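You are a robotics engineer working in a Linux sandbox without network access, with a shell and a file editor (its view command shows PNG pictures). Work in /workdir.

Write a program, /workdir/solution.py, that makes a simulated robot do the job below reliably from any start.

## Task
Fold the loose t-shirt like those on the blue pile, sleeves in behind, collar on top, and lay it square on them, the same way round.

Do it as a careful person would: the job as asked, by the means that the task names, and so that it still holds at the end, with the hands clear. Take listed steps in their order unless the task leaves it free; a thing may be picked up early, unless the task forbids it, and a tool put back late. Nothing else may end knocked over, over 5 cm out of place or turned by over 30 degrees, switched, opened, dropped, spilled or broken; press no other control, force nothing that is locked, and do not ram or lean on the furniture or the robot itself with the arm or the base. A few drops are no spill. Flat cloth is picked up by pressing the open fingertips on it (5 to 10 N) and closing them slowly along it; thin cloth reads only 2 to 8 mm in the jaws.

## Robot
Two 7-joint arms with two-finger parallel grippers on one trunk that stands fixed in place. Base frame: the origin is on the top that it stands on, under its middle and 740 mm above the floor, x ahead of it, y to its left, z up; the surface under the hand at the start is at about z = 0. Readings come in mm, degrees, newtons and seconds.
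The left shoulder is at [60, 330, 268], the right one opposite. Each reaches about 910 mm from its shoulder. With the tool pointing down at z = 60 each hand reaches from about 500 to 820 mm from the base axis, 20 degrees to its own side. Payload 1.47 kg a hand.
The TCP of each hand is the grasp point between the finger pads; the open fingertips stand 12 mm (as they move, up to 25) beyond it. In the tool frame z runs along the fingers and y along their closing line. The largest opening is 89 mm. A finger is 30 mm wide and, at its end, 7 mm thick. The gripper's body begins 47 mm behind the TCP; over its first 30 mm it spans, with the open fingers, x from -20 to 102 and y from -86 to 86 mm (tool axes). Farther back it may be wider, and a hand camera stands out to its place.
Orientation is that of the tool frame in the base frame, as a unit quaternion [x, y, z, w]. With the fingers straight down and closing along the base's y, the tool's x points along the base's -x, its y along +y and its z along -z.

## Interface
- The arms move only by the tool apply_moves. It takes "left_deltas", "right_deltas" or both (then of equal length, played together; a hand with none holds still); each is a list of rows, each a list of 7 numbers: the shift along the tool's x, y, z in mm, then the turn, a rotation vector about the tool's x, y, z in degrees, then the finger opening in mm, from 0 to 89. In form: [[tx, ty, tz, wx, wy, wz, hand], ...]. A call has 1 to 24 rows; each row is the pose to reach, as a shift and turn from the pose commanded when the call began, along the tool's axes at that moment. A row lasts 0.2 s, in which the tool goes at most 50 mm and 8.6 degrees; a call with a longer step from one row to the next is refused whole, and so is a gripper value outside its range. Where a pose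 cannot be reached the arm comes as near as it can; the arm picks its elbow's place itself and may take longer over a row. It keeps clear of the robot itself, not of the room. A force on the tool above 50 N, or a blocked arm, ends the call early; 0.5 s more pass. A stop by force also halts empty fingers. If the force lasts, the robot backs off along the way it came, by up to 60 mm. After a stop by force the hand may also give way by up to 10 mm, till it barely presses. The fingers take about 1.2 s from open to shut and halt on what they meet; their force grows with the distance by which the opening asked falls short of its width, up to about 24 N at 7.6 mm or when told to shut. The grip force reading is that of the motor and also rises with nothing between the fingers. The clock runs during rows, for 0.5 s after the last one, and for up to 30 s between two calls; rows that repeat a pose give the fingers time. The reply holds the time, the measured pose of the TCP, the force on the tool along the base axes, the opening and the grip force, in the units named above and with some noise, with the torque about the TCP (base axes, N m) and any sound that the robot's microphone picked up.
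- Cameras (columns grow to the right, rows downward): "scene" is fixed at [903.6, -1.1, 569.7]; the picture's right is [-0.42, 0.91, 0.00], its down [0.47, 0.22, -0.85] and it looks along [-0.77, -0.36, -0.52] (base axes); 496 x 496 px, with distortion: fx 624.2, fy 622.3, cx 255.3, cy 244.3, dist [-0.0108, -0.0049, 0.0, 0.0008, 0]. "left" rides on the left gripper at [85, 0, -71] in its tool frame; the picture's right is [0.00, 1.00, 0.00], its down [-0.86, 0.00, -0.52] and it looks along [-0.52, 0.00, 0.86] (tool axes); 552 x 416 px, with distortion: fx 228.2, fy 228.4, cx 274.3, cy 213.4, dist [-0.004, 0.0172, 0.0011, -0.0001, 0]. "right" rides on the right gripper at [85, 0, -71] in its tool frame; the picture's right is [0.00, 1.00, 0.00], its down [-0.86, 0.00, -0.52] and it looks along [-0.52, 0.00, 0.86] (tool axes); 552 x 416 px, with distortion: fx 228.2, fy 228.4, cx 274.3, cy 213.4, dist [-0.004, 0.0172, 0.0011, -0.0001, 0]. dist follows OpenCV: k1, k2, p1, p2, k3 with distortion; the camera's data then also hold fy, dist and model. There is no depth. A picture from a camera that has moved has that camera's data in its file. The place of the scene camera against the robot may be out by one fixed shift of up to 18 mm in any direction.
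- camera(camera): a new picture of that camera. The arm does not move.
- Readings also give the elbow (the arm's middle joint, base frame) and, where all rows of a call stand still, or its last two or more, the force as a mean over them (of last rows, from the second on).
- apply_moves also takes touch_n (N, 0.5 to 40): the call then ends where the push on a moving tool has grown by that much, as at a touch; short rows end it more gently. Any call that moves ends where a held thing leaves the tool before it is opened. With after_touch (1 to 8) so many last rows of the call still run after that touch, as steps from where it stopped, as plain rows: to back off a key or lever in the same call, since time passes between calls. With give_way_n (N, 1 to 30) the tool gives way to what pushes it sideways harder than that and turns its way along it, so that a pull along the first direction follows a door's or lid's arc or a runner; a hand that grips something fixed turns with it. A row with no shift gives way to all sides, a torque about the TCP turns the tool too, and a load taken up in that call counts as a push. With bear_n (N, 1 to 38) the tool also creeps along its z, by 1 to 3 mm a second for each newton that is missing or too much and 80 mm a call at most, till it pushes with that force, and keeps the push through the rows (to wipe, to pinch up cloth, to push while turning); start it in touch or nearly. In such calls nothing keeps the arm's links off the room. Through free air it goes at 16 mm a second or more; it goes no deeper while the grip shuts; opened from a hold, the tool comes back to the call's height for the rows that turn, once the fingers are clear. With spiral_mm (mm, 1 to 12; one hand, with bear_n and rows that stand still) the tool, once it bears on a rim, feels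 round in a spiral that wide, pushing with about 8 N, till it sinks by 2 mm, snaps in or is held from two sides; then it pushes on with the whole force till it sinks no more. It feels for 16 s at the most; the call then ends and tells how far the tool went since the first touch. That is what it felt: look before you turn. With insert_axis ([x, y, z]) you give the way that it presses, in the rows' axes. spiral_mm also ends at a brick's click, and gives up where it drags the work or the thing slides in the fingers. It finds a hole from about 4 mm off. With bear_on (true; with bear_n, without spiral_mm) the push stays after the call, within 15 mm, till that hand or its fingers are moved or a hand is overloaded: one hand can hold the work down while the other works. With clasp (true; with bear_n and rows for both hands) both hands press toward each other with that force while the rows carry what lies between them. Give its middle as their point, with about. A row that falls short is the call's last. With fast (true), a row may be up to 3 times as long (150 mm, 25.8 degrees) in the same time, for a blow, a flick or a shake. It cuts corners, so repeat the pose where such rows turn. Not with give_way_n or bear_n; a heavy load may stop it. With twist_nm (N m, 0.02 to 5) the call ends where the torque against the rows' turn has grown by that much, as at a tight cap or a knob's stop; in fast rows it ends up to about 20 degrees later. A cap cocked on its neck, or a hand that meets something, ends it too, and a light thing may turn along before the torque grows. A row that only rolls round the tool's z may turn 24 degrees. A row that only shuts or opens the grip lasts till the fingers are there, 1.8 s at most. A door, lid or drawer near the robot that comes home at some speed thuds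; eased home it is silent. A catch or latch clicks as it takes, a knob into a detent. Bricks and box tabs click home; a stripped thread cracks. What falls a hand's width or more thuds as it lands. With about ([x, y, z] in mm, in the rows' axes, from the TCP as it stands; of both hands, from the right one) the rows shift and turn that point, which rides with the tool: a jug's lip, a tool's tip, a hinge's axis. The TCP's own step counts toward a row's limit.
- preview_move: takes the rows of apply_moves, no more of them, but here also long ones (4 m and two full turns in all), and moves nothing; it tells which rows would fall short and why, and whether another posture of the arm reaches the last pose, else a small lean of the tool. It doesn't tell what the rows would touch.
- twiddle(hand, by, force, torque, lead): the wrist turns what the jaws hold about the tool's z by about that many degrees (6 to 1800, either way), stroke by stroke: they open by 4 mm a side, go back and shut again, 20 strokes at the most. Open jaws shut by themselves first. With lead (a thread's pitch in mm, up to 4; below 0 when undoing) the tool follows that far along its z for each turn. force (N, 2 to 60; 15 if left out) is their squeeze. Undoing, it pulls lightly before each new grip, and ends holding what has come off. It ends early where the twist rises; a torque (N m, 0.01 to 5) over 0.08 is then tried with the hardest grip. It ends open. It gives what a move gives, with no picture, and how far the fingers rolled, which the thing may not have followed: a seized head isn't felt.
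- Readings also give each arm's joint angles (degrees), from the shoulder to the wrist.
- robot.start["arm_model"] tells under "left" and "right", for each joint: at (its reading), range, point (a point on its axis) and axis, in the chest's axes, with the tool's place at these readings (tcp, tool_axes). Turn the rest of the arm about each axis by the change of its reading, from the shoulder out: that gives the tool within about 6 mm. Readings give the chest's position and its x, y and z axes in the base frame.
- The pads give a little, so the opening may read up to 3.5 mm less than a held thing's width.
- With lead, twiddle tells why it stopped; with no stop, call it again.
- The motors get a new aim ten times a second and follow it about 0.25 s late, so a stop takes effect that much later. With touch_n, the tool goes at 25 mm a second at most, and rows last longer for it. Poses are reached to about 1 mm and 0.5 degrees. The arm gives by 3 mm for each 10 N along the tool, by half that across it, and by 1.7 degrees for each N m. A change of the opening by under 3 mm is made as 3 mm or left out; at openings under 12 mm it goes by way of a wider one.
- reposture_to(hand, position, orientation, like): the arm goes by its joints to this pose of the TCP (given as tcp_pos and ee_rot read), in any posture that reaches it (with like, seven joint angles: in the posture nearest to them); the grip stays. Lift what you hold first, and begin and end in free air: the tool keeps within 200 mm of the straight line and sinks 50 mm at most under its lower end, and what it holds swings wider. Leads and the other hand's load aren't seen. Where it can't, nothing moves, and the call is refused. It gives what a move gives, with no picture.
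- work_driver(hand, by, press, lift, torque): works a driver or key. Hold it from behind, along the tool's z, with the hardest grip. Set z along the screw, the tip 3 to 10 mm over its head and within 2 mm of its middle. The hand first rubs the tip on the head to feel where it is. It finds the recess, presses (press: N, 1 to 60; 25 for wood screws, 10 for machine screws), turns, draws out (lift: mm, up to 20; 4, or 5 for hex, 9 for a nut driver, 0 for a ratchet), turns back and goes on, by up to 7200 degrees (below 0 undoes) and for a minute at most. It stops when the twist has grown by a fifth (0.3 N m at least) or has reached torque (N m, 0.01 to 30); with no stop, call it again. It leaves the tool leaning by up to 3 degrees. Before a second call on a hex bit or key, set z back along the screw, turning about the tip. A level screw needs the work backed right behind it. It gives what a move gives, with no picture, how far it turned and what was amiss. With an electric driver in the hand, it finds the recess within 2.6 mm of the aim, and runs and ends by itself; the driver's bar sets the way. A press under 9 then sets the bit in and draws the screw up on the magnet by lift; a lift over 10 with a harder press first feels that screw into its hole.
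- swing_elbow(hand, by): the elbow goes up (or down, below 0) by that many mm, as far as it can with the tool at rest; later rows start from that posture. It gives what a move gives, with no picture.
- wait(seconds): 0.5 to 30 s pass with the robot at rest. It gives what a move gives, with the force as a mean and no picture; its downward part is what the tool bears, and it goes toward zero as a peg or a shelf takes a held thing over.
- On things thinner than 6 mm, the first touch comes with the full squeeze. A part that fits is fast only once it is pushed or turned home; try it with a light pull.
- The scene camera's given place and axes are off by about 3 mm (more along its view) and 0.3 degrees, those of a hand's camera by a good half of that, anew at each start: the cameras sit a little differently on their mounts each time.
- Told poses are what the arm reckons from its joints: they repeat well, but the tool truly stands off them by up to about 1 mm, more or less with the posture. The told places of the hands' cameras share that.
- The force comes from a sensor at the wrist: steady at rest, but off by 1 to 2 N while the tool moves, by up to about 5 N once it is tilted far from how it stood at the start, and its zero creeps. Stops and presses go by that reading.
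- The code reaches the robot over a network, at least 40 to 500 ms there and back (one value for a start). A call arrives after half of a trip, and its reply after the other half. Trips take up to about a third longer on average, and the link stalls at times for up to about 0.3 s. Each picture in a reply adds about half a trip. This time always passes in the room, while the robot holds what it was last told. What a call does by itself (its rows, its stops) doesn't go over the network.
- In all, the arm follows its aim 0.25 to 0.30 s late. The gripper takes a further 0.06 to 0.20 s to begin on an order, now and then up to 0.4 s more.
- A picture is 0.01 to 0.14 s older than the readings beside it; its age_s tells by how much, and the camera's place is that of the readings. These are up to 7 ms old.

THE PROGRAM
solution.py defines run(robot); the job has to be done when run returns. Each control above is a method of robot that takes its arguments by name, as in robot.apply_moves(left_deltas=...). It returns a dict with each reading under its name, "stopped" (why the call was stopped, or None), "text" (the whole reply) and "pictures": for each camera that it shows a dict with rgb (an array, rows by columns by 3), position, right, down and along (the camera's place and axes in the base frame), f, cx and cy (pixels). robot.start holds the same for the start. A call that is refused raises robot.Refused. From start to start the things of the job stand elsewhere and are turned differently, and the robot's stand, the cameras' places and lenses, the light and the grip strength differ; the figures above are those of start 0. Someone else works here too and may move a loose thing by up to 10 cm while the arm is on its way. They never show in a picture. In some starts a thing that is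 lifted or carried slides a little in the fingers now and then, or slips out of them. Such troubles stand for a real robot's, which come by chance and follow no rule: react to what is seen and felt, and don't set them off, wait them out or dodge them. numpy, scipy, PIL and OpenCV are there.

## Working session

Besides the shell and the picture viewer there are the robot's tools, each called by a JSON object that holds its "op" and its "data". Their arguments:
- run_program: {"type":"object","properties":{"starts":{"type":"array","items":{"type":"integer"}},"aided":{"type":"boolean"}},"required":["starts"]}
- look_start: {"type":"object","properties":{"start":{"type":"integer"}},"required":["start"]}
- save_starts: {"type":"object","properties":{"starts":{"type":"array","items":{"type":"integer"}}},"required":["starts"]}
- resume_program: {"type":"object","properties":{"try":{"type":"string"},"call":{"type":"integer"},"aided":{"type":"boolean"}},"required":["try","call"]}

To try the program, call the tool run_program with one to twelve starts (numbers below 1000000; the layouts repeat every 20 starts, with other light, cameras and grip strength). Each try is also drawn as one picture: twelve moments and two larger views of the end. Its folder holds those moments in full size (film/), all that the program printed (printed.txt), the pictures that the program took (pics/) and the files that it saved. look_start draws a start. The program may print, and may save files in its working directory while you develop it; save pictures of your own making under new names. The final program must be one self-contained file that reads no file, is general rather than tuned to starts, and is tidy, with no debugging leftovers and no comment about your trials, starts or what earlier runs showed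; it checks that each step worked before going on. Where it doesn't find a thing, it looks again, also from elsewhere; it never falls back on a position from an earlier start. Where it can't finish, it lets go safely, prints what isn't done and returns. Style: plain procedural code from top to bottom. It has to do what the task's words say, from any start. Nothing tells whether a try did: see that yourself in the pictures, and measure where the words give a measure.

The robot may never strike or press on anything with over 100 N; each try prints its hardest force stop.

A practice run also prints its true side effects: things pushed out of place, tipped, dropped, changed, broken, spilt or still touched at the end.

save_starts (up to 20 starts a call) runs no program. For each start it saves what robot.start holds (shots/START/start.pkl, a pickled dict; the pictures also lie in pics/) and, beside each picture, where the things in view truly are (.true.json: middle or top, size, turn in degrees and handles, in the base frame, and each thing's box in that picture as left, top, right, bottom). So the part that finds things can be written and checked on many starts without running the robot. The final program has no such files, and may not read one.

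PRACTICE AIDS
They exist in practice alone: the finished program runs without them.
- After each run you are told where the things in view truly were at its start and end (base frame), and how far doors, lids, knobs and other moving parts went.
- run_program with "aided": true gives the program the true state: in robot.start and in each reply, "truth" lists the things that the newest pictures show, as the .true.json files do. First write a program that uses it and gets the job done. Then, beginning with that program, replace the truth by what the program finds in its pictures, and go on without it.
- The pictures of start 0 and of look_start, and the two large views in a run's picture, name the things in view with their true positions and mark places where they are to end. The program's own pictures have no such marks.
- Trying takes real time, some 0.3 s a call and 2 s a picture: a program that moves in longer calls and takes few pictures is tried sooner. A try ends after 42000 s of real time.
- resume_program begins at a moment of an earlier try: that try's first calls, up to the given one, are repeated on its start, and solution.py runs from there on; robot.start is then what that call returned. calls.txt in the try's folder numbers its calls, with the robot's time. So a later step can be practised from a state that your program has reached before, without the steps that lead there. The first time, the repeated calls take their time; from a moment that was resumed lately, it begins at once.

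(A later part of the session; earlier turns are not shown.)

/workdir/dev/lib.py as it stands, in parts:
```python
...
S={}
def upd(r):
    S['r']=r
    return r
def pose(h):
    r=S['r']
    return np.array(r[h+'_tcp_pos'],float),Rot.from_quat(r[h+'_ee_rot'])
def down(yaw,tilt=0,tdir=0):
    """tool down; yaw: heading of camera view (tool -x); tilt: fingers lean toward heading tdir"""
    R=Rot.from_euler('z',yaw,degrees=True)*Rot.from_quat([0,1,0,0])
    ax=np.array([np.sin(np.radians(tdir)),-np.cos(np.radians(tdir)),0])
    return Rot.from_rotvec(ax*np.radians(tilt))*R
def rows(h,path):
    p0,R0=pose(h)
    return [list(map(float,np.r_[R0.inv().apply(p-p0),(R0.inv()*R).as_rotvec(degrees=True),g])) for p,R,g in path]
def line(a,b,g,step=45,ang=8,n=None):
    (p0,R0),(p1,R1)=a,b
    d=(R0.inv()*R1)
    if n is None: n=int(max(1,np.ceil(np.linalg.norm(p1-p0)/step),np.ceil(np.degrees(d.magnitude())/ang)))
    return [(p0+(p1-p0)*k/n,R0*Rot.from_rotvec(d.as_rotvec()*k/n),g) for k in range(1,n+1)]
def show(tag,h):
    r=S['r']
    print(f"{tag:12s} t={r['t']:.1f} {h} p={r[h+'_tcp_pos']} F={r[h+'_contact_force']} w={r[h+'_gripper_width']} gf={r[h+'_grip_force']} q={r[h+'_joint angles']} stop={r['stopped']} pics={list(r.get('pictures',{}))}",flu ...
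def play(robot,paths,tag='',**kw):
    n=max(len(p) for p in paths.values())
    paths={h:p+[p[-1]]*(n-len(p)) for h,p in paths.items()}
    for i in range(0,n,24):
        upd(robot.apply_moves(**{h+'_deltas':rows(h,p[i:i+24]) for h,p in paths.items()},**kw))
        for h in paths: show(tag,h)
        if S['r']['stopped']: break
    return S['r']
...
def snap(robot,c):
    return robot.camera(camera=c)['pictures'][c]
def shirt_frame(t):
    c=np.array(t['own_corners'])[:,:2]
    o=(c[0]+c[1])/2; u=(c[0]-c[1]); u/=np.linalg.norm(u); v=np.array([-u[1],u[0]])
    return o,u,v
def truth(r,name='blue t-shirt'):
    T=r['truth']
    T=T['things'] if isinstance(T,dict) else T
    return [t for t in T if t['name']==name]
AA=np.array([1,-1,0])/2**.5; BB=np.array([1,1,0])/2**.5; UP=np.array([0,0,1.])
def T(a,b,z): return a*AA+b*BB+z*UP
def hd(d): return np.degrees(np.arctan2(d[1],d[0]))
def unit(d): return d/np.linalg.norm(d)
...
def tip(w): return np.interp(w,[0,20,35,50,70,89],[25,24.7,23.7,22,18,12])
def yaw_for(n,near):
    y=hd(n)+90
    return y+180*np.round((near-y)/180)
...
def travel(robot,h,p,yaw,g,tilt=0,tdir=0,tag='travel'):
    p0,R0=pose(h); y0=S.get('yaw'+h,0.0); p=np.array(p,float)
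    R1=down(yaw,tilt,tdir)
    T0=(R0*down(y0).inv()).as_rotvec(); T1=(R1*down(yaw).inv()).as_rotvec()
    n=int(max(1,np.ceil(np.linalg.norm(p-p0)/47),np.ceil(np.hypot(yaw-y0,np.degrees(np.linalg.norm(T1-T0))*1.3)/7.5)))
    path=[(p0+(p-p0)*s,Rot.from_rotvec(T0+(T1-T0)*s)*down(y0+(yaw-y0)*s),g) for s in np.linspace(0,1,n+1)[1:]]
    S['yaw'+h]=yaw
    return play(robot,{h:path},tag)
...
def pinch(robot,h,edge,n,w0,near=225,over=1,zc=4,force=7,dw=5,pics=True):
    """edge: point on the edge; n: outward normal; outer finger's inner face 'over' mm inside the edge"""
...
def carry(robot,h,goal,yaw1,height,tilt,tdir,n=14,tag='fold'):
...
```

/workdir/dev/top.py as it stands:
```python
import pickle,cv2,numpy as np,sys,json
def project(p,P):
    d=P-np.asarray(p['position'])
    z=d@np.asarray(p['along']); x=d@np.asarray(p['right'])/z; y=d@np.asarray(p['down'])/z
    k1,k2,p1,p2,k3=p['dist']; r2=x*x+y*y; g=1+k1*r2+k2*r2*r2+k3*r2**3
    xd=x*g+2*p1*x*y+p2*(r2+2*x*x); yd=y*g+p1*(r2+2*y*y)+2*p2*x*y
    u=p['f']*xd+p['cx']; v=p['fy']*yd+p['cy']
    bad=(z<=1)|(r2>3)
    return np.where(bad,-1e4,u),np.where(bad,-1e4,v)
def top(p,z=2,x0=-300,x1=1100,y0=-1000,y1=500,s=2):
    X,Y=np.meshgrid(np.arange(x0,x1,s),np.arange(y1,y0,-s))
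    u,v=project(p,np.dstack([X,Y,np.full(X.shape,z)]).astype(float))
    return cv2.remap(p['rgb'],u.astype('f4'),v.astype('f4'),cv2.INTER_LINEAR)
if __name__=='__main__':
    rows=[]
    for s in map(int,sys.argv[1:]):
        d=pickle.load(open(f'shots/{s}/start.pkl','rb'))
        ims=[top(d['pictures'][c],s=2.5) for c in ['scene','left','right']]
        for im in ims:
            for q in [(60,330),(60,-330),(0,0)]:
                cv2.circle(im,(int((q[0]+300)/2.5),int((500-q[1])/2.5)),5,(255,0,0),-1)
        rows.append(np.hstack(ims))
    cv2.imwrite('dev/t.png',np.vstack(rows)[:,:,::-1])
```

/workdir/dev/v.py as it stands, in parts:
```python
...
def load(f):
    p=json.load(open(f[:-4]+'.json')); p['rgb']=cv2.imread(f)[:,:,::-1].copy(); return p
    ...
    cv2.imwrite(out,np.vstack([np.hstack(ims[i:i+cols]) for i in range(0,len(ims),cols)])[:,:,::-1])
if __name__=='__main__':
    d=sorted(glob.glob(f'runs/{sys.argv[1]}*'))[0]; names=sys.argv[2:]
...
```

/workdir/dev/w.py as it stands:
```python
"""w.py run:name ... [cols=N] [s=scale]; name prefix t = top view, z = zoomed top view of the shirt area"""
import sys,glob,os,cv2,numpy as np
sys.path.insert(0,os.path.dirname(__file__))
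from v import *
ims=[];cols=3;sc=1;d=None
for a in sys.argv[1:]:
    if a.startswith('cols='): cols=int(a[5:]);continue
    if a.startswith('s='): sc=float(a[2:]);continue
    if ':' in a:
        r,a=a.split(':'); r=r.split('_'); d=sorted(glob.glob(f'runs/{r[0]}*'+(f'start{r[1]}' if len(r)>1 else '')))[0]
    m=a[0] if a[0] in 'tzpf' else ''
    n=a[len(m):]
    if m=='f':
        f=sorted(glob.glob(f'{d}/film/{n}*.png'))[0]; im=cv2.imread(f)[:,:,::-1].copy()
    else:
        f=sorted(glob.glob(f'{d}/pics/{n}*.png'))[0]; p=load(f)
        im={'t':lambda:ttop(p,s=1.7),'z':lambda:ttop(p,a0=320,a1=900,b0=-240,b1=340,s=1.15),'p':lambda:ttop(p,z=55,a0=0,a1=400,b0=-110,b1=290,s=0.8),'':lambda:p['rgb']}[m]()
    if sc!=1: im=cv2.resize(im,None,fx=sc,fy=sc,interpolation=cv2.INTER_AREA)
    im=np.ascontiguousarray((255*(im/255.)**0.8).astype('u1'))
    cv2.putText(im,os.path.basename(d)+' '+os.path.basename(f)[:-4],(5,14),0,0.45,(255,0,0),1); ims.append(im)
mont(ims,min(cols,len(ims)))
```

View /workdir/dev/v.png

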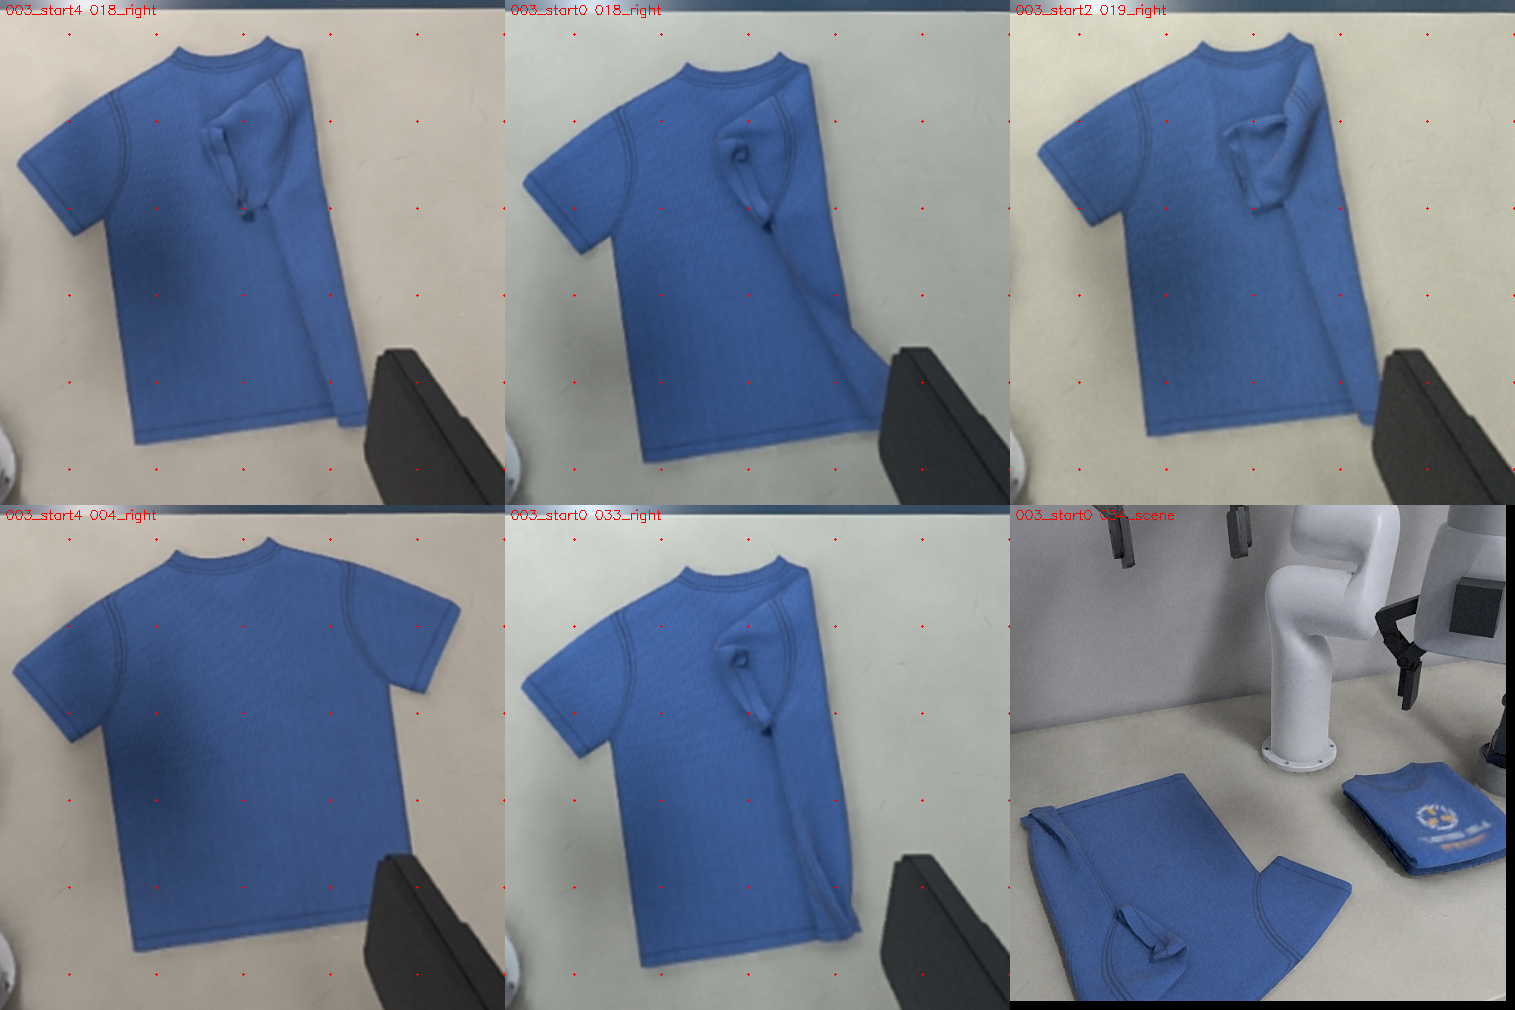

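```bash
cd /workdir; cat > dev/kin.py <<'E'
import pickle,numpy as np
from scipy.spatial.transform import Rotation as Rot
from scipy.optimize import least_squares
exec(open('/workdir/dev/lib.py').read())
M=pickle.load(open('/workdir/shots/0/start.pkl','rb'))['arm_model']
def fk(h,q):
    m=M[h]; R=np.eye(3); t=np.zeros(3); pts=[]
    for p,a,q0,qi in zip(m['point'],m['axis'],m['at'],q):
        p=np.array(p); pts.append(R@p+t+[0,0,268])
        Ri=Rot.from_rotvec(unit(np.array(a))*np.radians(qi-q0)).as_matrix()
        t=R@(p-Ri@p)+t; R=R@Ri
    return R@np.array(m['tcp'])+t+[0,0,268], Rot.from_matrix(R@np.array(m['tool_axes']).T), pts
def ik(h,p,R,q0):
    lo,hi=np.array(M[h]['range']).T
    def f(q):
        P,Q,_=fk(h,q); return np.r_[P-p,(Q*R.inv()).as_rotvec()*300,q[2]*0.02]
    r=least_squares(f,np.clip(q0,lo+1,hi-1),bounds=(lo,hi)); return r.x,np.linalg.norm(r.fun[:6])
def rep(h,p,R,q0=None):
    az=hd(p-np.array([60,-330 if h=='right' else 330,0]))
    best=None
    for j7 in (-120,0,120):
        q,e=ik(h,p,R,[az if h=='right' else -az,10,0,100,0,70,j7])
        if best is None or e<best[1]-0.5: best=(q,e)
    q,e=best; el=fk(h,q)[2][3]
    print(np.round(q),'err',round(e,1),'elbow a,b,z',round(el@AA),round(el@BB),round(el[2]))
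if __name__=='__main__':
    print(fk('right',[40.4,-38.6,-43.4,130.8,-19.1,72.0,-41.0])[2][3]@BB)
    for a,b,z,y,t in [(520,110,430,225,17),(600,130,430,225,17),(600,160,430,225,10),(560,160,400,225,12),(190,150,330,135,20),(190,180,300,225,20),(190,-30,300,135,0),(190,-60,300,135,0),(190,207,80,135,0),(450,-180,25,225,0),(616,-180,25,135,0)]:
        print(a,b,z,y,t,end=': ');rep('right',T(a,b,z),down(y,t,y+180))
    print('tilted');rep('right',T(616,250,25),down(135,35,225));rep('right',T(190,207,70),down(135,40,225));rep('right',T(190,-30,300),down(135,0,225))
    print('left')
    for a,b,z,y,t in [(120,92,330,315,25),(190,160,330,225,25),(190,-30,300,315,0),(190,-30,300,135,0),(190,207,70,135,0)]:
        print(a,b,z,y,t,end=': ');rep('left',T(a,b,z),down(y,t,y+180))
E
python3 dev/kin.py
cat > dev/meas.py <<'E'
import sys,json,pickle;sys.path.insert(0,'dev')
from v import *
from top import project
p=load('runs/003_start2/pics/004_right.png')
c=np.array([[481.0, -659.0], [225.0, -447.0]]);o=c.mean(0);u=(c[0]-c[1])/np.linalg.norm(c[0]-c[1]);v=np.array([-u[1],u[0]])
a,b=np.meshgrid(np.arange(-300,300.),np.arange(500,-40.,-1))
P=np.dstack([o[0]+a*u[0]+b*v[0],o[1]+a*u[1]+b*v[1],a*0+3]);x,y=project(p,P)
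im=cv2.remap(p['rgb'],x.astype('f4'),y.astype('f4'),cv2.INTER_CUBIC).astype(float)
m=((im[...,2]-im[...,0])/(im[...,2]+im[...,0]+20)>0.18).astype('u1')
n,l=cv2.connectedComponents(m);m=(l==l[300,300]).astype('u1')
C=max(cv2.findContours(m,0,1)[0],key=len)
print([(int(q[0][0]-300),int(500-q[0][1])) for q in cv2.approxPolyDP(C,3,True)])
for s in range(20):
    d=pickle.load(open(f'shots/{s}/start.pkl','rb'));p=d['pictures']['left']
    out=[]
    for aa in (150,300,400):
        bs=np.arange(250,420.);x,y=project(p,aa*A+bs[:,None]*B);g=cv2.remap(p['rgb'],x[None].astype('f4'),y[None].astype('f4'),cv2.INTER_LINEAR)[0,:,0].astype(float)
        out.append(bs[np.argmin(np.diff(g))] if g.min()>0 else None)
    print(s,out,end='; ')
E
python3 dev/meas.py
```

```text
-346.3622362592575
520 110 430 225 17: [ -1. -25.   0. 112.  12.  81. -47.] err 0.0 elbow a,b,z 220 -244 555
600 130 430 225 17: [ -7. -11.  -0. 100.  14.  81. -53.] err 0.0 elbow a,b,z 271 -195 566
600 160 430 225 10: [ -1.  -3.  -0.  89.   7.  87. -46.] err 0.0 elbow a,b,z 301 -167 564
560 160 400 225 12: [  2. -12.   0. 104.   8.  79. -44.] err 0.0 elbow a,b,z 271 -196 566
190 150 330 135 20: [ 71. -19.   0. 120. -18.  88. 118.] err 0.0 elbow a,b,z 296 -231 562
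190 180 300 225 20: [ 61. -34.   0. 142.  -7.  53.  19.] err 0.0 elbow a,b,z 309 -309 539
190 -30 300 135 0: [ 175.  -97.  -27.  141.  -37.  130. -162.] err 0.0 elbow a,b,z 487 18 278
190 -60 300 135 0: [ 156.  -88.  -26.  146.  -29.  118. -175.] err 0.0 elbow a,b,z 540 -67 328
190 207 80 135 0: [ 57.   3.  -0. 141.   0.  36. 102.] err 0.0 elbow a,b,z 262 -126 558
450 -180 25 225 0: [ 54. -24. -77. 165. 129. -31. 159.] err 0.0 elbow a,b,z 343 -293 539
616 -180 25 135 0: [-43.   2.  -0. 156.   0.  22.   2.] err 0.0 elbow a,b,z 338 -189 559
tilted
[ 15.  58.  -0.  63. -17.  90.  64.] err 0.0 elbow a,b,z 415 48 378
[ 54.  33.  -0. 101.   6.  86.  96.] err 0.0 elbow a,b,z 245 9 486
[ 175.  -97.  -27.  141.  -37.  130. -162.] err 0.0 elbow a,b,z 487 18 278
left
120 92 330 315 25: [  68.   -4.   -0.  103.   10.  103. -156.] err 0.0 elbow a,b,z -160 262 564
190 160 330 225 25: [ 75.  -7.   0. 109. -21.  91. 122.] err 0.0 elbow a,b,z -178 268 565
190 -30 300 315 0: [  84.    2.    0.  103.    0.   75. -141.] err 0.0 elbow a,b,z -143 237 559
190 -30 300 135 0: [ 84.   2.   0. 103.   0.  75.  39.] err 0.0 elbow a,b,z -143 237 559
190 207 70 135 0: [ 55.   1.  -0. 146.   0.  33.  10.] err 0.0 elbow a,b,z -134 266 560
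[(-256, 338), (-256, 329), (-203, 247), (-171, 261), (-165, 254), (-165, 2), (-159, -2), (106, -2), (122, 55), (134, 63), (160, 62), (163, 67), (164, 257), (170, 261), (204, 247), (257, 333), (245, 347), (167, 392), (73, 430), (54, 444), (25, 432), (-10, 430), (-42, 437), (-54, 445), (-71, 432), (-165, 394)]
0 [np.float64(329.0), np.float64(328.0), np.float64(328.0)]; 1 [np.float64(326.0), np.float64(326.0), np.float64(327.0)]; 2 [None, np.float64(329.0), np.float64(328.0)]; 3 [None, np.float64(331.0), np.float64(331.0)]; 4 [None, np.float64(328.0), np.float64(329.0)]; 5 [np.float64(328.0), np.float64(328.0), np.float64(328.0)]; 6 [None, np.float64(326.0), np.float64(327.0)]; 7 [np.float64(327.0), np.float64(327.0), np.float64(327.0)]; 8 [None, np.float64(328.0), np.float64(328.0)]; 9 [None, np.float64(326.0), np.float64(326.0)]; 10 [np.float64(327.0), np.float64(327.0), np.float64(327.0)]; 11 [np.float64(326.0), np.float64(325.0), np.float64(325.0)]; 12 [np.float64(326.0), np.float64(326.0), np.float64(326.0)]; 13 [None, np.float64(328.0), np.float64(329.0)]; 14 [np.float64(328.0), np.float64(327.0), np.float64(327.0)]; 15 [None, np.float64(328.0), np.float64(328.0)]; 16 [np.float64(328.0), np.float64(329.0), np.float64(328.0)]; 17 [None, np.float64(328.0), np.float64(328.0)]; 18 [None, np.float64(328.0), np.float64(328.0)]; 19 [None, np.float64(326.0), np.float64(326.0)]; 
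```

```bash
cd /workdir; cat >> dev/lib.py <<'E'
def view(robot,a=615,b=150,z=420,yaw=225,scene=True,re=True):
    R=down(yaw,12,yaw+180)
    if re:
        upd(robot.reposture_to(hand='right',position=list(map(float,T(a,b,z))),orientation=list(map(float,R.as_quat())),like=[-3,-3,0,95,8,82,-48]))
        S['yawright']=yaw; show('repost','right')
        if S['r']['right_gripper_width']<80: play(robot,{'right':[(*pose('right'),89)]},'open')
    else: travel(robot,'right',T(a,b,z),yaw,89,12,yaw+180,'view')
    r=robot.camera(camera='right'); S['view']=r
    if scene: snap(robot,'scene')
    return r
def tp(q,R,w=0): return q-R.apply([0,0,tip(w)])
def sweep_release(robot,h,d,zlow,w=45,length=70):
    """d: direction in which the fold went"""
    p,R=pose(h); q=p+R.apply([0,0,25]); y=S['yaw'+h]
    Rt=(R*down(y).inv()).as_rotvec()
    path=[(p,R,w)]
    n=6
    for s in np.linspace(0,1,n+1)[1:]:
        Rs=Rot.from_rotvec(Rt*(1-s))*down(y)
        qs=q.copy(); qs[2]=zlow+abs(Rs.apply([0,1,0])[2])*(w/2+7)
        path.append((tp(qs,Rs,w),Rs,w))
    p1=path[-1][0]
    path+=line((p1,Rs),(p1+d*length,Rs),w,step=14)
    path+=line((p1+d*length,Rs),(p1+d*(length+10)+UP*80,Rs),w,step=40)
    play(robot,{h:path},'release')
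E
cat > dev/e3.py <<'E'
def run(robot):
    t0=time.time()
    upd(robot.start)
    t=truth(robot.start)[0]
    var={484:'A',501:'B'}[int(t['centre'][0])]
    h='right'
    r=view(robot,scene=False)
    o,u0,v=[np.r_[x,0] for x in shirt_frame(truth(r)[0])]
    for side in (1,-1):
        u=u0*side
        W=lambda a,b,z=0: o+a*u+b*v+z*UP
        c=94.5; zl=14 if side==1 else 22
        if var=='A':
            n=0.855*u-0.52*v
            yaw=pinch(robot,h,W(219,272),n,32)
            G=pose(h)[0]; gu=(G-o)@u; gv=(G-o)@v
            carry(robot,h,W(2*c-gu+6,gv+14,zl),yaw_for(0.95*u+0.3*v,yaw),0.7*(gu-c),40,hd(u))
        else:
            yaw=pinch(robot,h,W(166,215),u,32)
            G=pose(h)[0]; gu=(G-o)@u; gv=(G-o)@v
            carry(robot,h,W(2*c-gu+4,gv,zl),yaw,0.9*(gu-c),45,hd(u),n=8)
        snap(robot,h);snap(robot,'scene')
        sweep_release(robot,h,-u,zl-2)
        r=view(robot)
        print(truth(r),time.time()-t0)
E
cat dev/lib.py dev/e3.py > solution.py
```

```text
(no output)
```

{"op": "run_program", "data": {"starts": [4,2], "aided": true}}

```text
start 4: the program ran to its end; ended at 53 s after 30 calls; force stops 0; side effects: none; picture: runs/004_start4/film.png
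truly, at the start (base frame, mm): blue t-shirt middle [484.0, -372.0, 2.0], its own corners (two of the hem, then the upper outer ends) [[477.0, -657.0, 2.0], [211.0, -456.0, 2.0], [352.0, -128.0, 3.0], [754.0, -433.0, 3.0]], the middle of its top edge [606.0, -210.0, 2.0], 100% lying open; folded blue t-shirt middle [204.0, -79.0, 31.0], turned 145.0 degrees; folded blue t-shirt middle [195.0, -89.0, 10.0], turned 143.0 degrees
truly, at the end (base frame, mm): blue t-shirt middle [488.0, -371.0, 8.0], its own corners (two of the hem, then the upper outer ends) [[489.0, -601.0, 2.0], [255.0, -426.0, 2.0], [589.0, -284.0, 11.0], [525.0, -240.0, 9.0]], the middle of its top edge [605.0, -215.0, 2.0], 55% lying open; folded blue t-shirt middle [204.0, -79.0, 31.0], turned 145.0 degrees; folded blue t-shirt middle [195.0, -89.0, 10.0], turned 143.0 degrees
34.4] stop=None pics=[]
release      t=25.7 right p=[459.6, -265.2, 114.2] F=[-0.2, -0.1, -0.1] w=44.9 gf=0.2 q=[3.2, -2.1, 6.1, 139.9, 0.2, 42.3, -61.3] stop=None pics=[]
repost       t=27.5 right p=[540.6, -329.6, 420.1] F=[0.1, 0.0, 0.1] w=44.9 gf=0.1 q=[-3.2, -4.3, -1.2, 92.7, 9.1, 83.8, -49.6] stop=None pics=[]
open         t=28.9 right p=[541.0, -328.6, 420.0] F=[0.1, 0.0, -0.2] w=88.8 gf=0.0 q=[-3.2, -4.3, -1.1, 92.6, 9.1, 83.8, -49.5] stop=None pics=[]
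[{'name': 'blue t-shirt', 'centre': [460.0, -351.0, 5.0], 'corners': [[488.0, -600.0, 2.0], [651.0, -228.0, 2.0], [341.0, -133.0, 3.0], [215.0, -459.0, 2.0]], 'top_z': 31.0, 'own_corners': [[488.0, -600.0, 2.0], [215.0, -459.0, 2.0], [353.0, -129.0, 2.0], [519.0, -233.0, 11.0]], 'lies_open': 0.79, 'neck': [600.0, -209.0, 2.0]}] 266.39225912094116
travel       t=31.8 right p=[349.4, -211.2, 77.0] F=[-0.1, -0.4, -0.1] w=32.4 gf=0.0 q=[11.4, -13.9, 11.9, 159.8, 4.6, 34.0, -65.3] stop=None pics=[]
lower        t=32.8 right p=[350.7, -208.5, 35.4] F=[0.0, 0.0, -0.3] w=32.4 gf=0.0 q=[10.7, -4.6, 12.5, 160.6, 2.8, 23.8, -63.7] stop=None pics=[]
touch        t=34.2 right p=[351.0, -209.0, 27.3] F=[-0.2, 0.5, 2.1] w=32.4 gf=0.2 q=[10.4, -2.6, 12.5, 160.7, 1.9, 21.7, -63.2] stop=stopped in row 4 (right hand): the force on the tool changed by as much as was asked; the commanded pose now lies on the row's line, as far along as the tool got pics=[]
pinch        t=41.8 right p=[365.0, -210.1, 27.1] F=[-0.3, -0.1, 7.3] w=5.5 gf=3.7 q=[9.6, -0.5, 11.9, 158.2, 0.2, 22.3, -62.9] stop=None pics=[]
fold         t=45.3 right p=[536.6, -323.2, 39.1] F=[-0.7, -0.2, 0.2] w=3.6 gf=25.8 q=[-6.5, 43.8, -2.1, 87.7, 19.2, 85.2, -51.9] stop=None pics=[]
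release      t=49.8 right p=[588.0, -362.3, 123.2] F=[-0.2, -0.2, -0.2] w=44.9 gf=0.1 q=[4.7, 18.3, -8.7, 111.7, 3.2, 50.4, -40.8] stop=None pics=[]
repost       t=51.3 right p=[541.5, -328.7, 420.4] F=[-0.3, 0.1, 0.1] w=44.9 gf=0.0 q=[2.6, -4.2, -6.5, 92.4, 8.5, 83.8, -49.3] stop=None pics=[]
open         t=52.9 right p=[541.3, -328.6, 419.9] F=[0.1, -0.1, 0.0] w=88.8 gf=0.1 q=[2.7, -4.3, -6.5, 92.6, 8.5, 83.7, -49.3] stop=None pics=[]
[{'name': 'blue t-shirt', 'centre': [488.0, -371.0, 8.0], 'corners': [[489.0, -601.0, 2.0], [670.0, -276.0, 12.0], [540.0, -172.0, 11.0], [255.0, -426.0, 2.0]], 'top_z': 37.0, 'own_corners': [[489.0, -601.0, 2.0], [255.0, -426.0, 2.0], [589.0, -284.0, 11.0], [525.0, -240.0, 9.0]], 'lies_open': 0.55, 'neck': [605.0, -215.0, 2.0]}] 521.5425472259521

start 2: the program ran to its end; ended at 47 s after 30 calls; force stops 0; side effects: none; picture: runs/004_start2/film.png
truly, at the start (base frame, mm): blue t-shirt middle [501.0, -374.0, 2.0], its own corners (two of the hem, then the upper outer ends) [[481.0, -659.0, 2.0], [225.0, -447.0, 2.0], [379.0, -125.0, 3.0], [768.0, -447.0, 3.0]], the middle of its top edge [630.0, -218.0, 2.0], 100% lying open; folded blue t-shirt middle [199.0, -75.0, 31.0], turned 157.0 degrees; folded blue t-shirt middle [188.0, -82.0, 10.0], turned 154.0 degrees
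truly, at the end (base frame, mm): blue t-shirt middle [484.0, -370.0, 7.0], its own corners (two of the hem, then the upper outer ends) [[355.0, -546.0, 19.0], [258.0, -420.0, 2.0], [383.0, -224.0, 1.0], [608.0, -450.0, 1.0]], the middle of its top edge [628.0, -220.0, 2.0], 65% lying open; folded blue t-shirt middle [199.0, -75.0, 31.0], turned 157.0 degrees; folded blue t-shirt middle [188.0, -82.0, 10.0], turned 154.0 degrees
, -34.3, 20.8] stop=None pics=[]
release      t=22.0 right p=[470.1, -370.7, 114.7] F=[0.0, 0.2, 0.1] w=44.8 gf=0.1 q=[-11.2, -1.0, 5.6, 138.6, 0.1, 42.2, -55.9] stop=None pics=[]
repost       t=23.8 right p=[540.9, -328.5, 420.1] F=[0.1, 0.3, -0.1] w=44.8 gf=0.1 q=[-9.6, -4.5, 5.1, 92.9, 9.3, 83.5, -49.7] stop=None pics=[]
open         t=25.6 right p=[541.1, -328.7, 419.8] F=[0.1, 0.2, -0.1] w=88.8 gf=0.0 q=[-9.7, -4.4, 5.1, 92.9, 9.4, 83.6, -49.8] stop=None pics=[]
[{'name': 'blue t-shirt', 'centre': [475.0, -360.0, 5.0], 'corners': [[418.0, -596.0, 13.0], [680.0, -246.0, 2.0], [368.0, -131.0, 3.0], [228.0, -450.0, 2.0]], 'top_z': 22.0, 'own_corners': [[356.0, -548.0, 19.0], [228.0, -450.0, 2.0], [380.0, -128.0, 2.0], [608.0, -450.0, 2.0]], 'lies_open': 0.79, 'neck': [630.0, -220.0, 2.0]}] 249.70184659957886
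travel       t=28.8 right p=[374.6, -292.2, 78.7] F=[0.1, 0.1, 0.1] w=31.6 gf=0.0 q=[0.6, -13.2, 6.5, 158.9, 3.5, 34.3, -46.8] stop=None pics=[]
lower        t=30.0 right p=[374.6, -292.5, 34.2] F=[-0.3, 0.0, 0.3] w=31.6 gf=0.0 q=[-0.2, -3.8, 7.3, 160.1, 0.8, 23.9, -43.9] stop=None pics=[]
touch        t=31.5 right p=[376.1, -292.3, 27.1] F=[0.3, 0.0, 1.8] w=31.6 gf=0.1 q=[-0.3, -1.9, 7.3, 160.0, 0.1, 22.0, -43.4] stop=stopped in row 4 (right hand): the force on the tool changed by as much as was asked; the commanded pose now lies on the row's line, as far along as the tool got pics=[]
pinch        t=35.2 right p=[387.6, -301.4, 26.7] F=[-0.8, 0.5, 7.3] w=4.1 gf=25.2 q=[-1.2, -0.4, 6.3, 158.5, 0.1, 21.3, -45.3] stop=None pics=[]
fold         t=37.9 right p=[457.5, -360.7, 36.0] F=[0.5, 0.2, -0.2] w=3.5 gf=24.3 q=[-14.8, 36.5, 0.1, 103.3, 17.5, 83.3, -74.1] stop=None pics=[]
release      t=42.9 right p=[505.3, -400.0, 122.8] F=[0.1, 0.5, -0.2] w=44.8 gf=0.1 q=[-5.8, 4.8, -3.1, 130.0, 0.3, 45.2, -59.6] stop=None pics=[]
repost       t=44.8 right p=[540.2, -328.5, 420.2] F=[0.1, 0.0, 0.0] w=44.8 gf=0.0 q=[-3.3, -4.5, -0.9, 92.9, 8.9, 83.7, -49.6] stop=None pics=[]
open         t=46.5 right p=[541.1, -328.8, 420.0] F=[0.1, 0.1, -0.1] w=88.8 gf=0.0 q=[-3.3, -4.3, -0.9, 92.8, 8.9, 83.7, -49.6] stop=None pics=[]
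[{'name': 'blue t-shirt', 'centre': [484.0, -370.0, 7.0], 'corners': [[414.0, -596.0, 13.0], [684.0, -276.0, 10.0], [530.0, -169.0, 10.0], [258.0, -420.0, 2.0]], 'top_z': 24.0, 'own_corners': [[355.0, -546.0, 19.0], [258.0, -420.0, 2.0], [383.0, -224.0, 1.0], [608.0, -450.0, 1.0]], 'lies_open': 0.65, 'neck': [628.0, -220.0, 2.0]}] 460.7242488861084
```

```bash
cd /workdir; cat > dev/ls.sh <<'E'
for d in /workdir/runs/$1*; do echo -n "$(basename $d): "; ls $d/pics/*.png | xargs -n1 basename | sed 's/.png//;s/_right/r/;s/_scene/s/;s/_left/l/' | tr '\n' ' '; echo; done
E
python3 - <<'E'
import re
s=open('/workdir/dev/w.py').read()
s=s.replace("f=sorted(glob.glob(f'{d}/pics/{n}*.png'))[0]; p=load(f)","f=pick(d,n); p=load(f)")
s=s.replace("ims=[];","""def pick(d,n):
    if n[0] in 'RSL':
        return [f for f in sorted(glob.glob(f'{d}/pics/*_'+{'R':'right','S':'scene','L':'left'}[n[0]]+'.png'))][int(n[1:])]
    return sorted(glob.glob(f'{d}/pics/{n}*.png'))[0]
if os.path.exists('dev/v.png'): os.remove('dev/v.png')
ims=[];""")
open('/workdir/dev/w.py','w').write(s)
E
sh dev/ls.sh 004; python3 dev/w.py 004_4:zR5 zR-1 S-1 004_2:zR5 zR-1 S-1
```

```text
004_start2: 000l 000r 000s 002r 007r 010r 012r 013s 018r 019s 024r 026r 029r 030s 035r 036s 
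004_start4: 000l 000r 000s 002r 007r 010r 012r 013s 018r 019s 024r 027r 029r 030s 035r 036s 
```

View /workdir/dev/v.png

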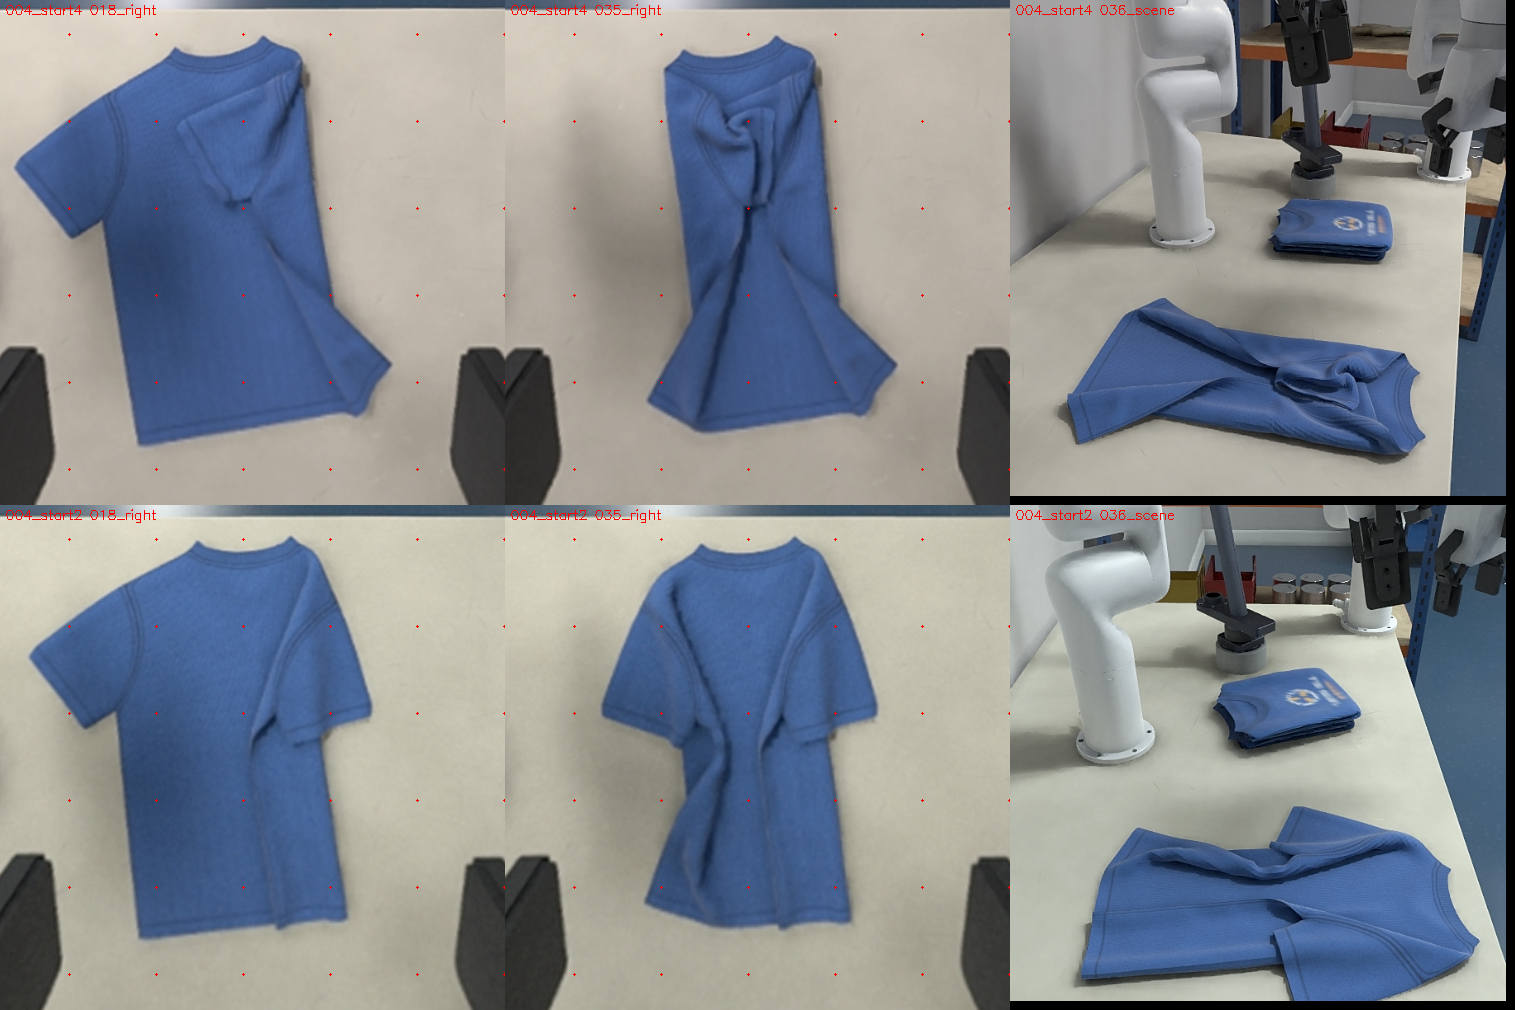

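```bash
cd /workdir; cat > dev/e4.py <<'E'
def run(robot):
    upd(robot.start)
    h='right'
    view(robot,scene=False)
    travel(robot,h,T(600,-60,120),225,40)
    for az in (10,35):
        for r in (280,260,240,220,200,180,160):
            p=T(276+r*np.cos(np.radians(az)),-191+r*np.sin(np.radians(az)),30)
            a=robot.preview_move(right_deltas=rows(h,[(p+UP*60,down(225),40),(p,down(225),40)]))
            print(az,r,a['text'][-420:] if isinstance(a,dict) else a)
    for r in (280,250,230,210,190,170):
        travel(robot,h,T(276+r*np.cos(.4),-191+r*np.sin(.4),45),225,40,tag=str(r))
        e=np.array(S['r']['right_elbow']);print('  elbow',e@AA,e@BB,e[2], S['r']['text'][-200:] if 'short' in S['r']['text'] else '')
        snap(robot,'scene')
E
cat dev/lib.py dev/e4.py > solution.py
```

```text
(no output)
```

{"op": "run_program", "data": {"starts": [18], "aided": true}}

```text
start 18: the program ran to its end; ended at 18 s after 29 calls; force stops 0; side effects: pressed on wallx+ with the arm or base; picture: runs/005_start18/film.png
truly, at the start (base frame, mm): blue t-shirt middle [478.0, -394.0, 2.0], its own corners (two of the hem, then the upper outer ends) [[441.0, -677.0, 2.0], [198.0, -449.0, 2.0], [373.0, -138.0, 3.0], [741.0, -483.0, 3.0]], the middle of its top edge [617.0, -246.0, 2.0], 100% lying open; folded blue t-shirt middle [203.0, -83.0, 31.0], turned 156.0 degrees; folded blue t-shirt middle [192.0, -90.0, 10.0], turned 153.0 degrees
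truly, at the end (base frame, mm): blue t-shirt middle [478.0, -394.0, 2.0], its own corners (two of the hem, then the upper outer ends) [[441.0, -677.0, 2.0], [198.0, -449.0, 2.0], [373.0, -138.0, 3.0], [741.0, -483.0, 3.0]], the middle of its top edge [617.0, -246.0, 2.0], 100% lying open; folded blue t-shirt middle [192.0, -90.0, 10.0], turned 153.0 degrees; folded blue t-shirt middle [203.0, -83.0, 31.0], turned 156.0 degrees
repost       t=4.5 right p=[540.4, -328.8, 420.1] F=[0.3, -0.1, -0.3] w=88.7 gf=0.0 q=[-12.4, -4.5, 7.6, 92.8, 9.8, 83.8, -50.6] stop=None pics=[]
travel       t=7.0 right p=[380.0, -466.2, 120.1] F=[0.2, -0.2, 0.0] w=39.7 gf=0.0 q=[-20.1, -13.5, -3.1, 150.6, -0.8, 43.1, -67.1] stop=None pics=[]
10 280 every row is in reach
10 260 every row is in reach
10 240 every row is in reach
10 220 every row is in reach
10 200 every row is in reach
10 180 every row is in reach
10 160 right hand would fall short: row 2 (row 2: joint 2, 4 at its end (1 is at the shoulder); short by 37.0 mm and 0.0 degrees; another posture of the arm reaches the last pose)
35 280 every row is in reach
35 260 every row is in reach
35 240 every row is in reach
35 220 every row is in reach
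35 200 every row is in reach
35 180 every row is in reach
35 160 right hand would fall short: row 2 (row 2: joint 2, 4 at its end (1 is at the shoulder); short by 36.0 mm and 0.0 degrees; another posture of the arm reaches the last pose)
280          t=10.4 right p=[319.8, -435.0, 45.6] F=[0.6, 0.4, 0.1] w=39.7 gf=0.0 q=[-19.7, -13.6, -2.5, 167.4, -2.1, 26.0, -65.4] stop=None pics=[]
  elbow 260.28600615476813 -200.88903653509814 565.1 
250          t=11.5 right p=[291.2, -424.8, 45.1] F=[-0.4, 0.2, -0.2] w=39.7 gf=0.0 q=[-19.9, -20.0, -3.1, 172.7, -2.1, 27.6, -65.9] stop=None pics=[]
  elbow 230.44609998869583 -214.74832944635446 561.1 
230          t=12.6 right p=[273.9, -416.5, 44.5] F=[0.1, -0.2, -0.2] w=39.7 gf=0.1 q=[-20.0, -25.2, -3.0, 176.8, -2.3, 28.2, -65.7] stop=None pics=[]
  elbow 206.61660146270916 -226.13274862345787 554.9 
210          t=13.7 right p=[254.1, -409.0, 44.9] F=[-0.4, 0.0, -0.3] w=39.7 gf=0.0 q=[-20.4, -31.7, -3.0, 180.5, -2.8, 31.3, -65.6] stop=None pics=[]
  elbow 177.27167004346745 -238.22427458174784 545.0 
190          t=16.9 right p=[233.5, -409.0, 43.2] F=[0.3, 0.0, 0.1] w=39.7 gf=0.1 q=[0.5, -41.1, -39.6, 181.1, -42.0, 42.3, -42.1] stop=stopped in row 1 (right hand): the arm was blocked (forearm on something outside); the commanded pose is now the measured one pics=[]
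  elbow 186.2519261645366 -330.21886681411763 514.9 
170          t=18.1 right p=[230.6, -409.9, 42.0] F=[0.5, 0.0, -0.1] w=39.7 gf=0.0 q=[0.8, -41.0, -40.1, 181.0, -42.7, 42.8, -41.4] stop=stopped in row 1 (right hand): the arm was blocked (forearm on something outside); the commanded pose is now the measured one pics=[]
  elbow 187.52471837067242 -330.2188668141177 516.2
```

```bash
cd /workdir; cat >> dev/lib.py <<'E'
def fold_edge(robot,h,E,n,D,nd,w0=32,zl=14,tilt=40,hf=0.35,extra=6,zc=4,sweep=60,pics=False,near=225):
    yaw=pinch(robot,h,E,n,w0,zc=zc,pics=pics,near=near)
    G=pose(h)[0].copy();G[2]=0
    goal=D-nd*(w0-2+extra); goal[2]=0
    L=np.linalg.norm(goal-G)
    carry(robot,h,goal+UP*zl,yaw_for(nd,yaw),max(30,hf*L),tilt,hd(-nd),n=int(max(8,L/16)))
    if pics: snap(robot,h)
    snap(robot,'scene')
    sweep_release(robot,h,nd,zl-2,length=sweep)
def view(robot,a=615,b=150,z=420,yaw=225,scene=True,re=None):
    R=down(yaw,12,yaw+180)
    if 'yawright' not in S:
        upd(robot.reposture_to(hand='right',position=list(map(float,T(a,b,z))),orientation=list(map(float,R.as_quat())),like=[-3,-3,0,95,8,82,-48]))
        S['yawright']=yaw; show('repost','right')
    else: travel(robot,'right',T(a,b,z),yaw,89,12,yaw+180,'view')
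    r=robot.camera(camera='right'); S['view']=r
    if scene: snap(robot,'scene')
    return r
E
cat > dev/e5.py <<'E'
def run(robot):
    t0=time.time()
    upd(robot.start)
    h='right'
    if robot.start['t']>5:
        S['yawright']=225
        o,u0,v=[np.r_[x,0] for x in shirt_frame({'own_corners':[[477.0, -657.0, 2.0], [211.0, -456.0, 2.0]]})]
        for side,tipp,up,m in ((1,T(771,-80,0),T(705,-11,0),35),(-1,T(484,-120,0),T(535,-26,0),55)):
            u=u0*side
            W=lambda a,b,z=0: o+a*u+b*v+z*UP
            e=unit(up-tipp); n=np.cross(e,UP)*side
            fold_edge(robot,h,tipp+e*m,n,W(15,m),-u,extra=0,pics=True)
            r=view(robot); print(truth(r),time.time()-t0)
        return
    r=view(robot,scene=False)
    o,u0,v=[np.r_[x,0] for x in shirt_frame(truth(r)[0])]
    for side,m in ((1,70),(-1,125)):
        u=u0*side
        W=lambda a,b,z=0: o+a*u+b*v+z*UP
        fold_edge(robot,h,W(166,m),u,W(23,m-10),-u,extra=0,pics=True)
        r=view(robot); print(truth(r),time.time()-t0)
E
cat dev/lib.py dev/e5.py > solution.py; tail -2 runs/004_start4/calls.txt
```

```text
29 53.0 s camera
30 53.1 s camera
```

{"op": "run_program", "data": {"starts": [18], "aided": true}}

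```text
start 18: the program ran to its end; ended at 53 s after 28 calls; force stops 0; side effects: none; picture: runs/006_start18/film.png
truly, at the start (base frame, mm): blue t-shirt middle [478.0, -394.0, 2.0], its own corners (two of the hem, then the upper outer ends) [[441.0, -677.0, 2.0], [198.0, -449.0, 2.0], [373.0, -138.0, 3.0], [741.0, -483.0, 3.0]], the middle of its top edge [617.0, -246.0, 2.0], 100% lying open; folded blue t-shirt middle [203.0, -83.0, 31.0], turned 156.0 degrees; folded blue t-shirt middle [192.0, -90.0, 10.0], turned 153.0 degrees
truly, at the end (base frame, mm): blue t-shirt middle [469.0, -413.0, 6.0], its own corners (two of the hem, then the upper outer ends) [[323.0, -561.0, 17.0], [282.0, -526.0, 7.0], [362.0, -241.0, 1.0], [674.0, -518.0, 1.0]], the middle of its top edge [609.0, -261.0, 2.0], 70% lying open; folded blue t-shirt middle [203.0, -83.0, 31.0], turned 156.0 degrees; folded blue t-shirt middle [192.0, -90.0, 10.0], turned 153.0 degrees
 tool got pics=[]
pinch        t=17.8 right p=[467.6, -606.2, 27.0] F=[1.0, -0.8, 6.7] w=5.5 gf=5.0 q=[-26.9, 23.2, -7.1, 123.7, 5.0, 33.2, -84.6] stop=None pics=[]
fold         t=20.6 right p=[385.6, -542.6, 29.9] F=[0.5, 0.2, 0.1] w=5.2 gf=3.1 q=[35.9, 46.0, -67.2, 166.6, -26.4, -51.1, -31.2] stop=None pics=[]
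release      t=25.6 right p=[346.0, -505.4, 114.0] F=[0.4, 0.3, -0.2] w=45.2 gf=0.1 q=[-24.5, -15.6, -7.2, 153.8, -3.2, 41.4, -76.0] stop=None pics=[]
view         t=28.1 right p=[543.1, -330.9, 419.9] F=[-0.1, 0.1, -0.4] w=88.7 gf=0.0 q=[-10.5, -3.7, 5.4, 92.1, 9.9, 84.1, -50.4] stop=None pics=[]
[{'name': 'blue t-shirt', 'centre': [459.0, -393.0, 4.0], 'corners': [[667.0, -531.0, 2.0], [658.0, -295.0, 2.0], [363.0, -143.0, 3.0], [197.0, -449.0, 2.0]], 'top_z': 31.0, 'own_corners': [[319.0, -553.0, 17.0], [197.0, -449.0, 2.0], [375.0, -140.0, 2.0], [672.0, -519.0, 1.0]], 'lies_open': 0.89, 'neck': [613.0, -260.0, 2.0]}] 279.81306290626526
travel       t=31.2 right p=[294.9, -370.4, 78.6] F=[0.2, 0.4, -0.4] w=31.6 gf=0.0 q=[-13.7, -32.6, 5.0, 173.6, 4.5, 38.9, -59.6] stop=None pics=[]
lower        t=32.3 right p=[296.3, -369.8, 34.7] F=[0.4, 0.1, 0.2] w=31.6 gf=0.2 q=[-13.8, -19.4, 6.0, 174.9, 3.8, 24.6, -58.7] stop=None pics=[]
touch        t=33.8 right p=[297.3, -370.1, 27.3] F=[0.2, 0.3, 2.0] w=31.6 gf=0.1 q=[-13.6, -16.7, 5.5, 175.0, 4.4, 21.7, -59.0] stop=stopped in row 4 (right hand): the force on the tool changed by as much as was asked; the commanded pose now lies on the row's line, as far along as the tool got pics=[]
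pinch        t=41.5 right p=[307.5, -379.1, 27.0] F=[-0.1, 0.5, 5.9] w=6.1 gf=4.2 q=[-15.0, -14.1, 4.9, 172.8, 2.8, 21.2, -59.7] stop=None pics=[]
fold         t=44.6 right p=[370.6, -454.3, 30.6] F=[0.1, 0.3, 0.6] w=4.1 gf=27.8 q=[-21.7, 25.6, -6.9, 120.9, 12.9, 73.4, -84.2] stop=None pics=[]
release      t=49.3 right p=[410.1, -490.8, 114.7] F=[-0.2, 0.0, 0.0] w=44.4 gf=0.0 q=[-16.7, -5.7, -7.8, 143.7, -1.8, 42.1, -69.8] stop=None pics=[]
view         t=52.4 right p=[540.2, -330.1, 420.6] F=[0.1, -0.1, 0.1] w=88.7 gf=0.0 q=[-6.4, -4.2, 1.6, 92.5, 9.6, 84.2, -50.2] stop=None pics=[]
[{'name': 'blue t-shirt', 'centre': [469.0, -413.0, 6.0], 'corners': [[669.0, -530.0, 2.0], [582.0, -211.0, 2.0], [352.0, -249.0, 2.0], [374.0, -619.0, 12.0]], 'top_z': 32.0, 'own_corners': [[323.0, -561.0, 17.0], [282.0, -526.0, 7.0], [362.0, -241.0, 1.0], [674.0, -518.0, 1.0]], 'lies_open': 0.7, 'neck': [609.0, -261.0, 2.0]}] 523.3166091442108
```

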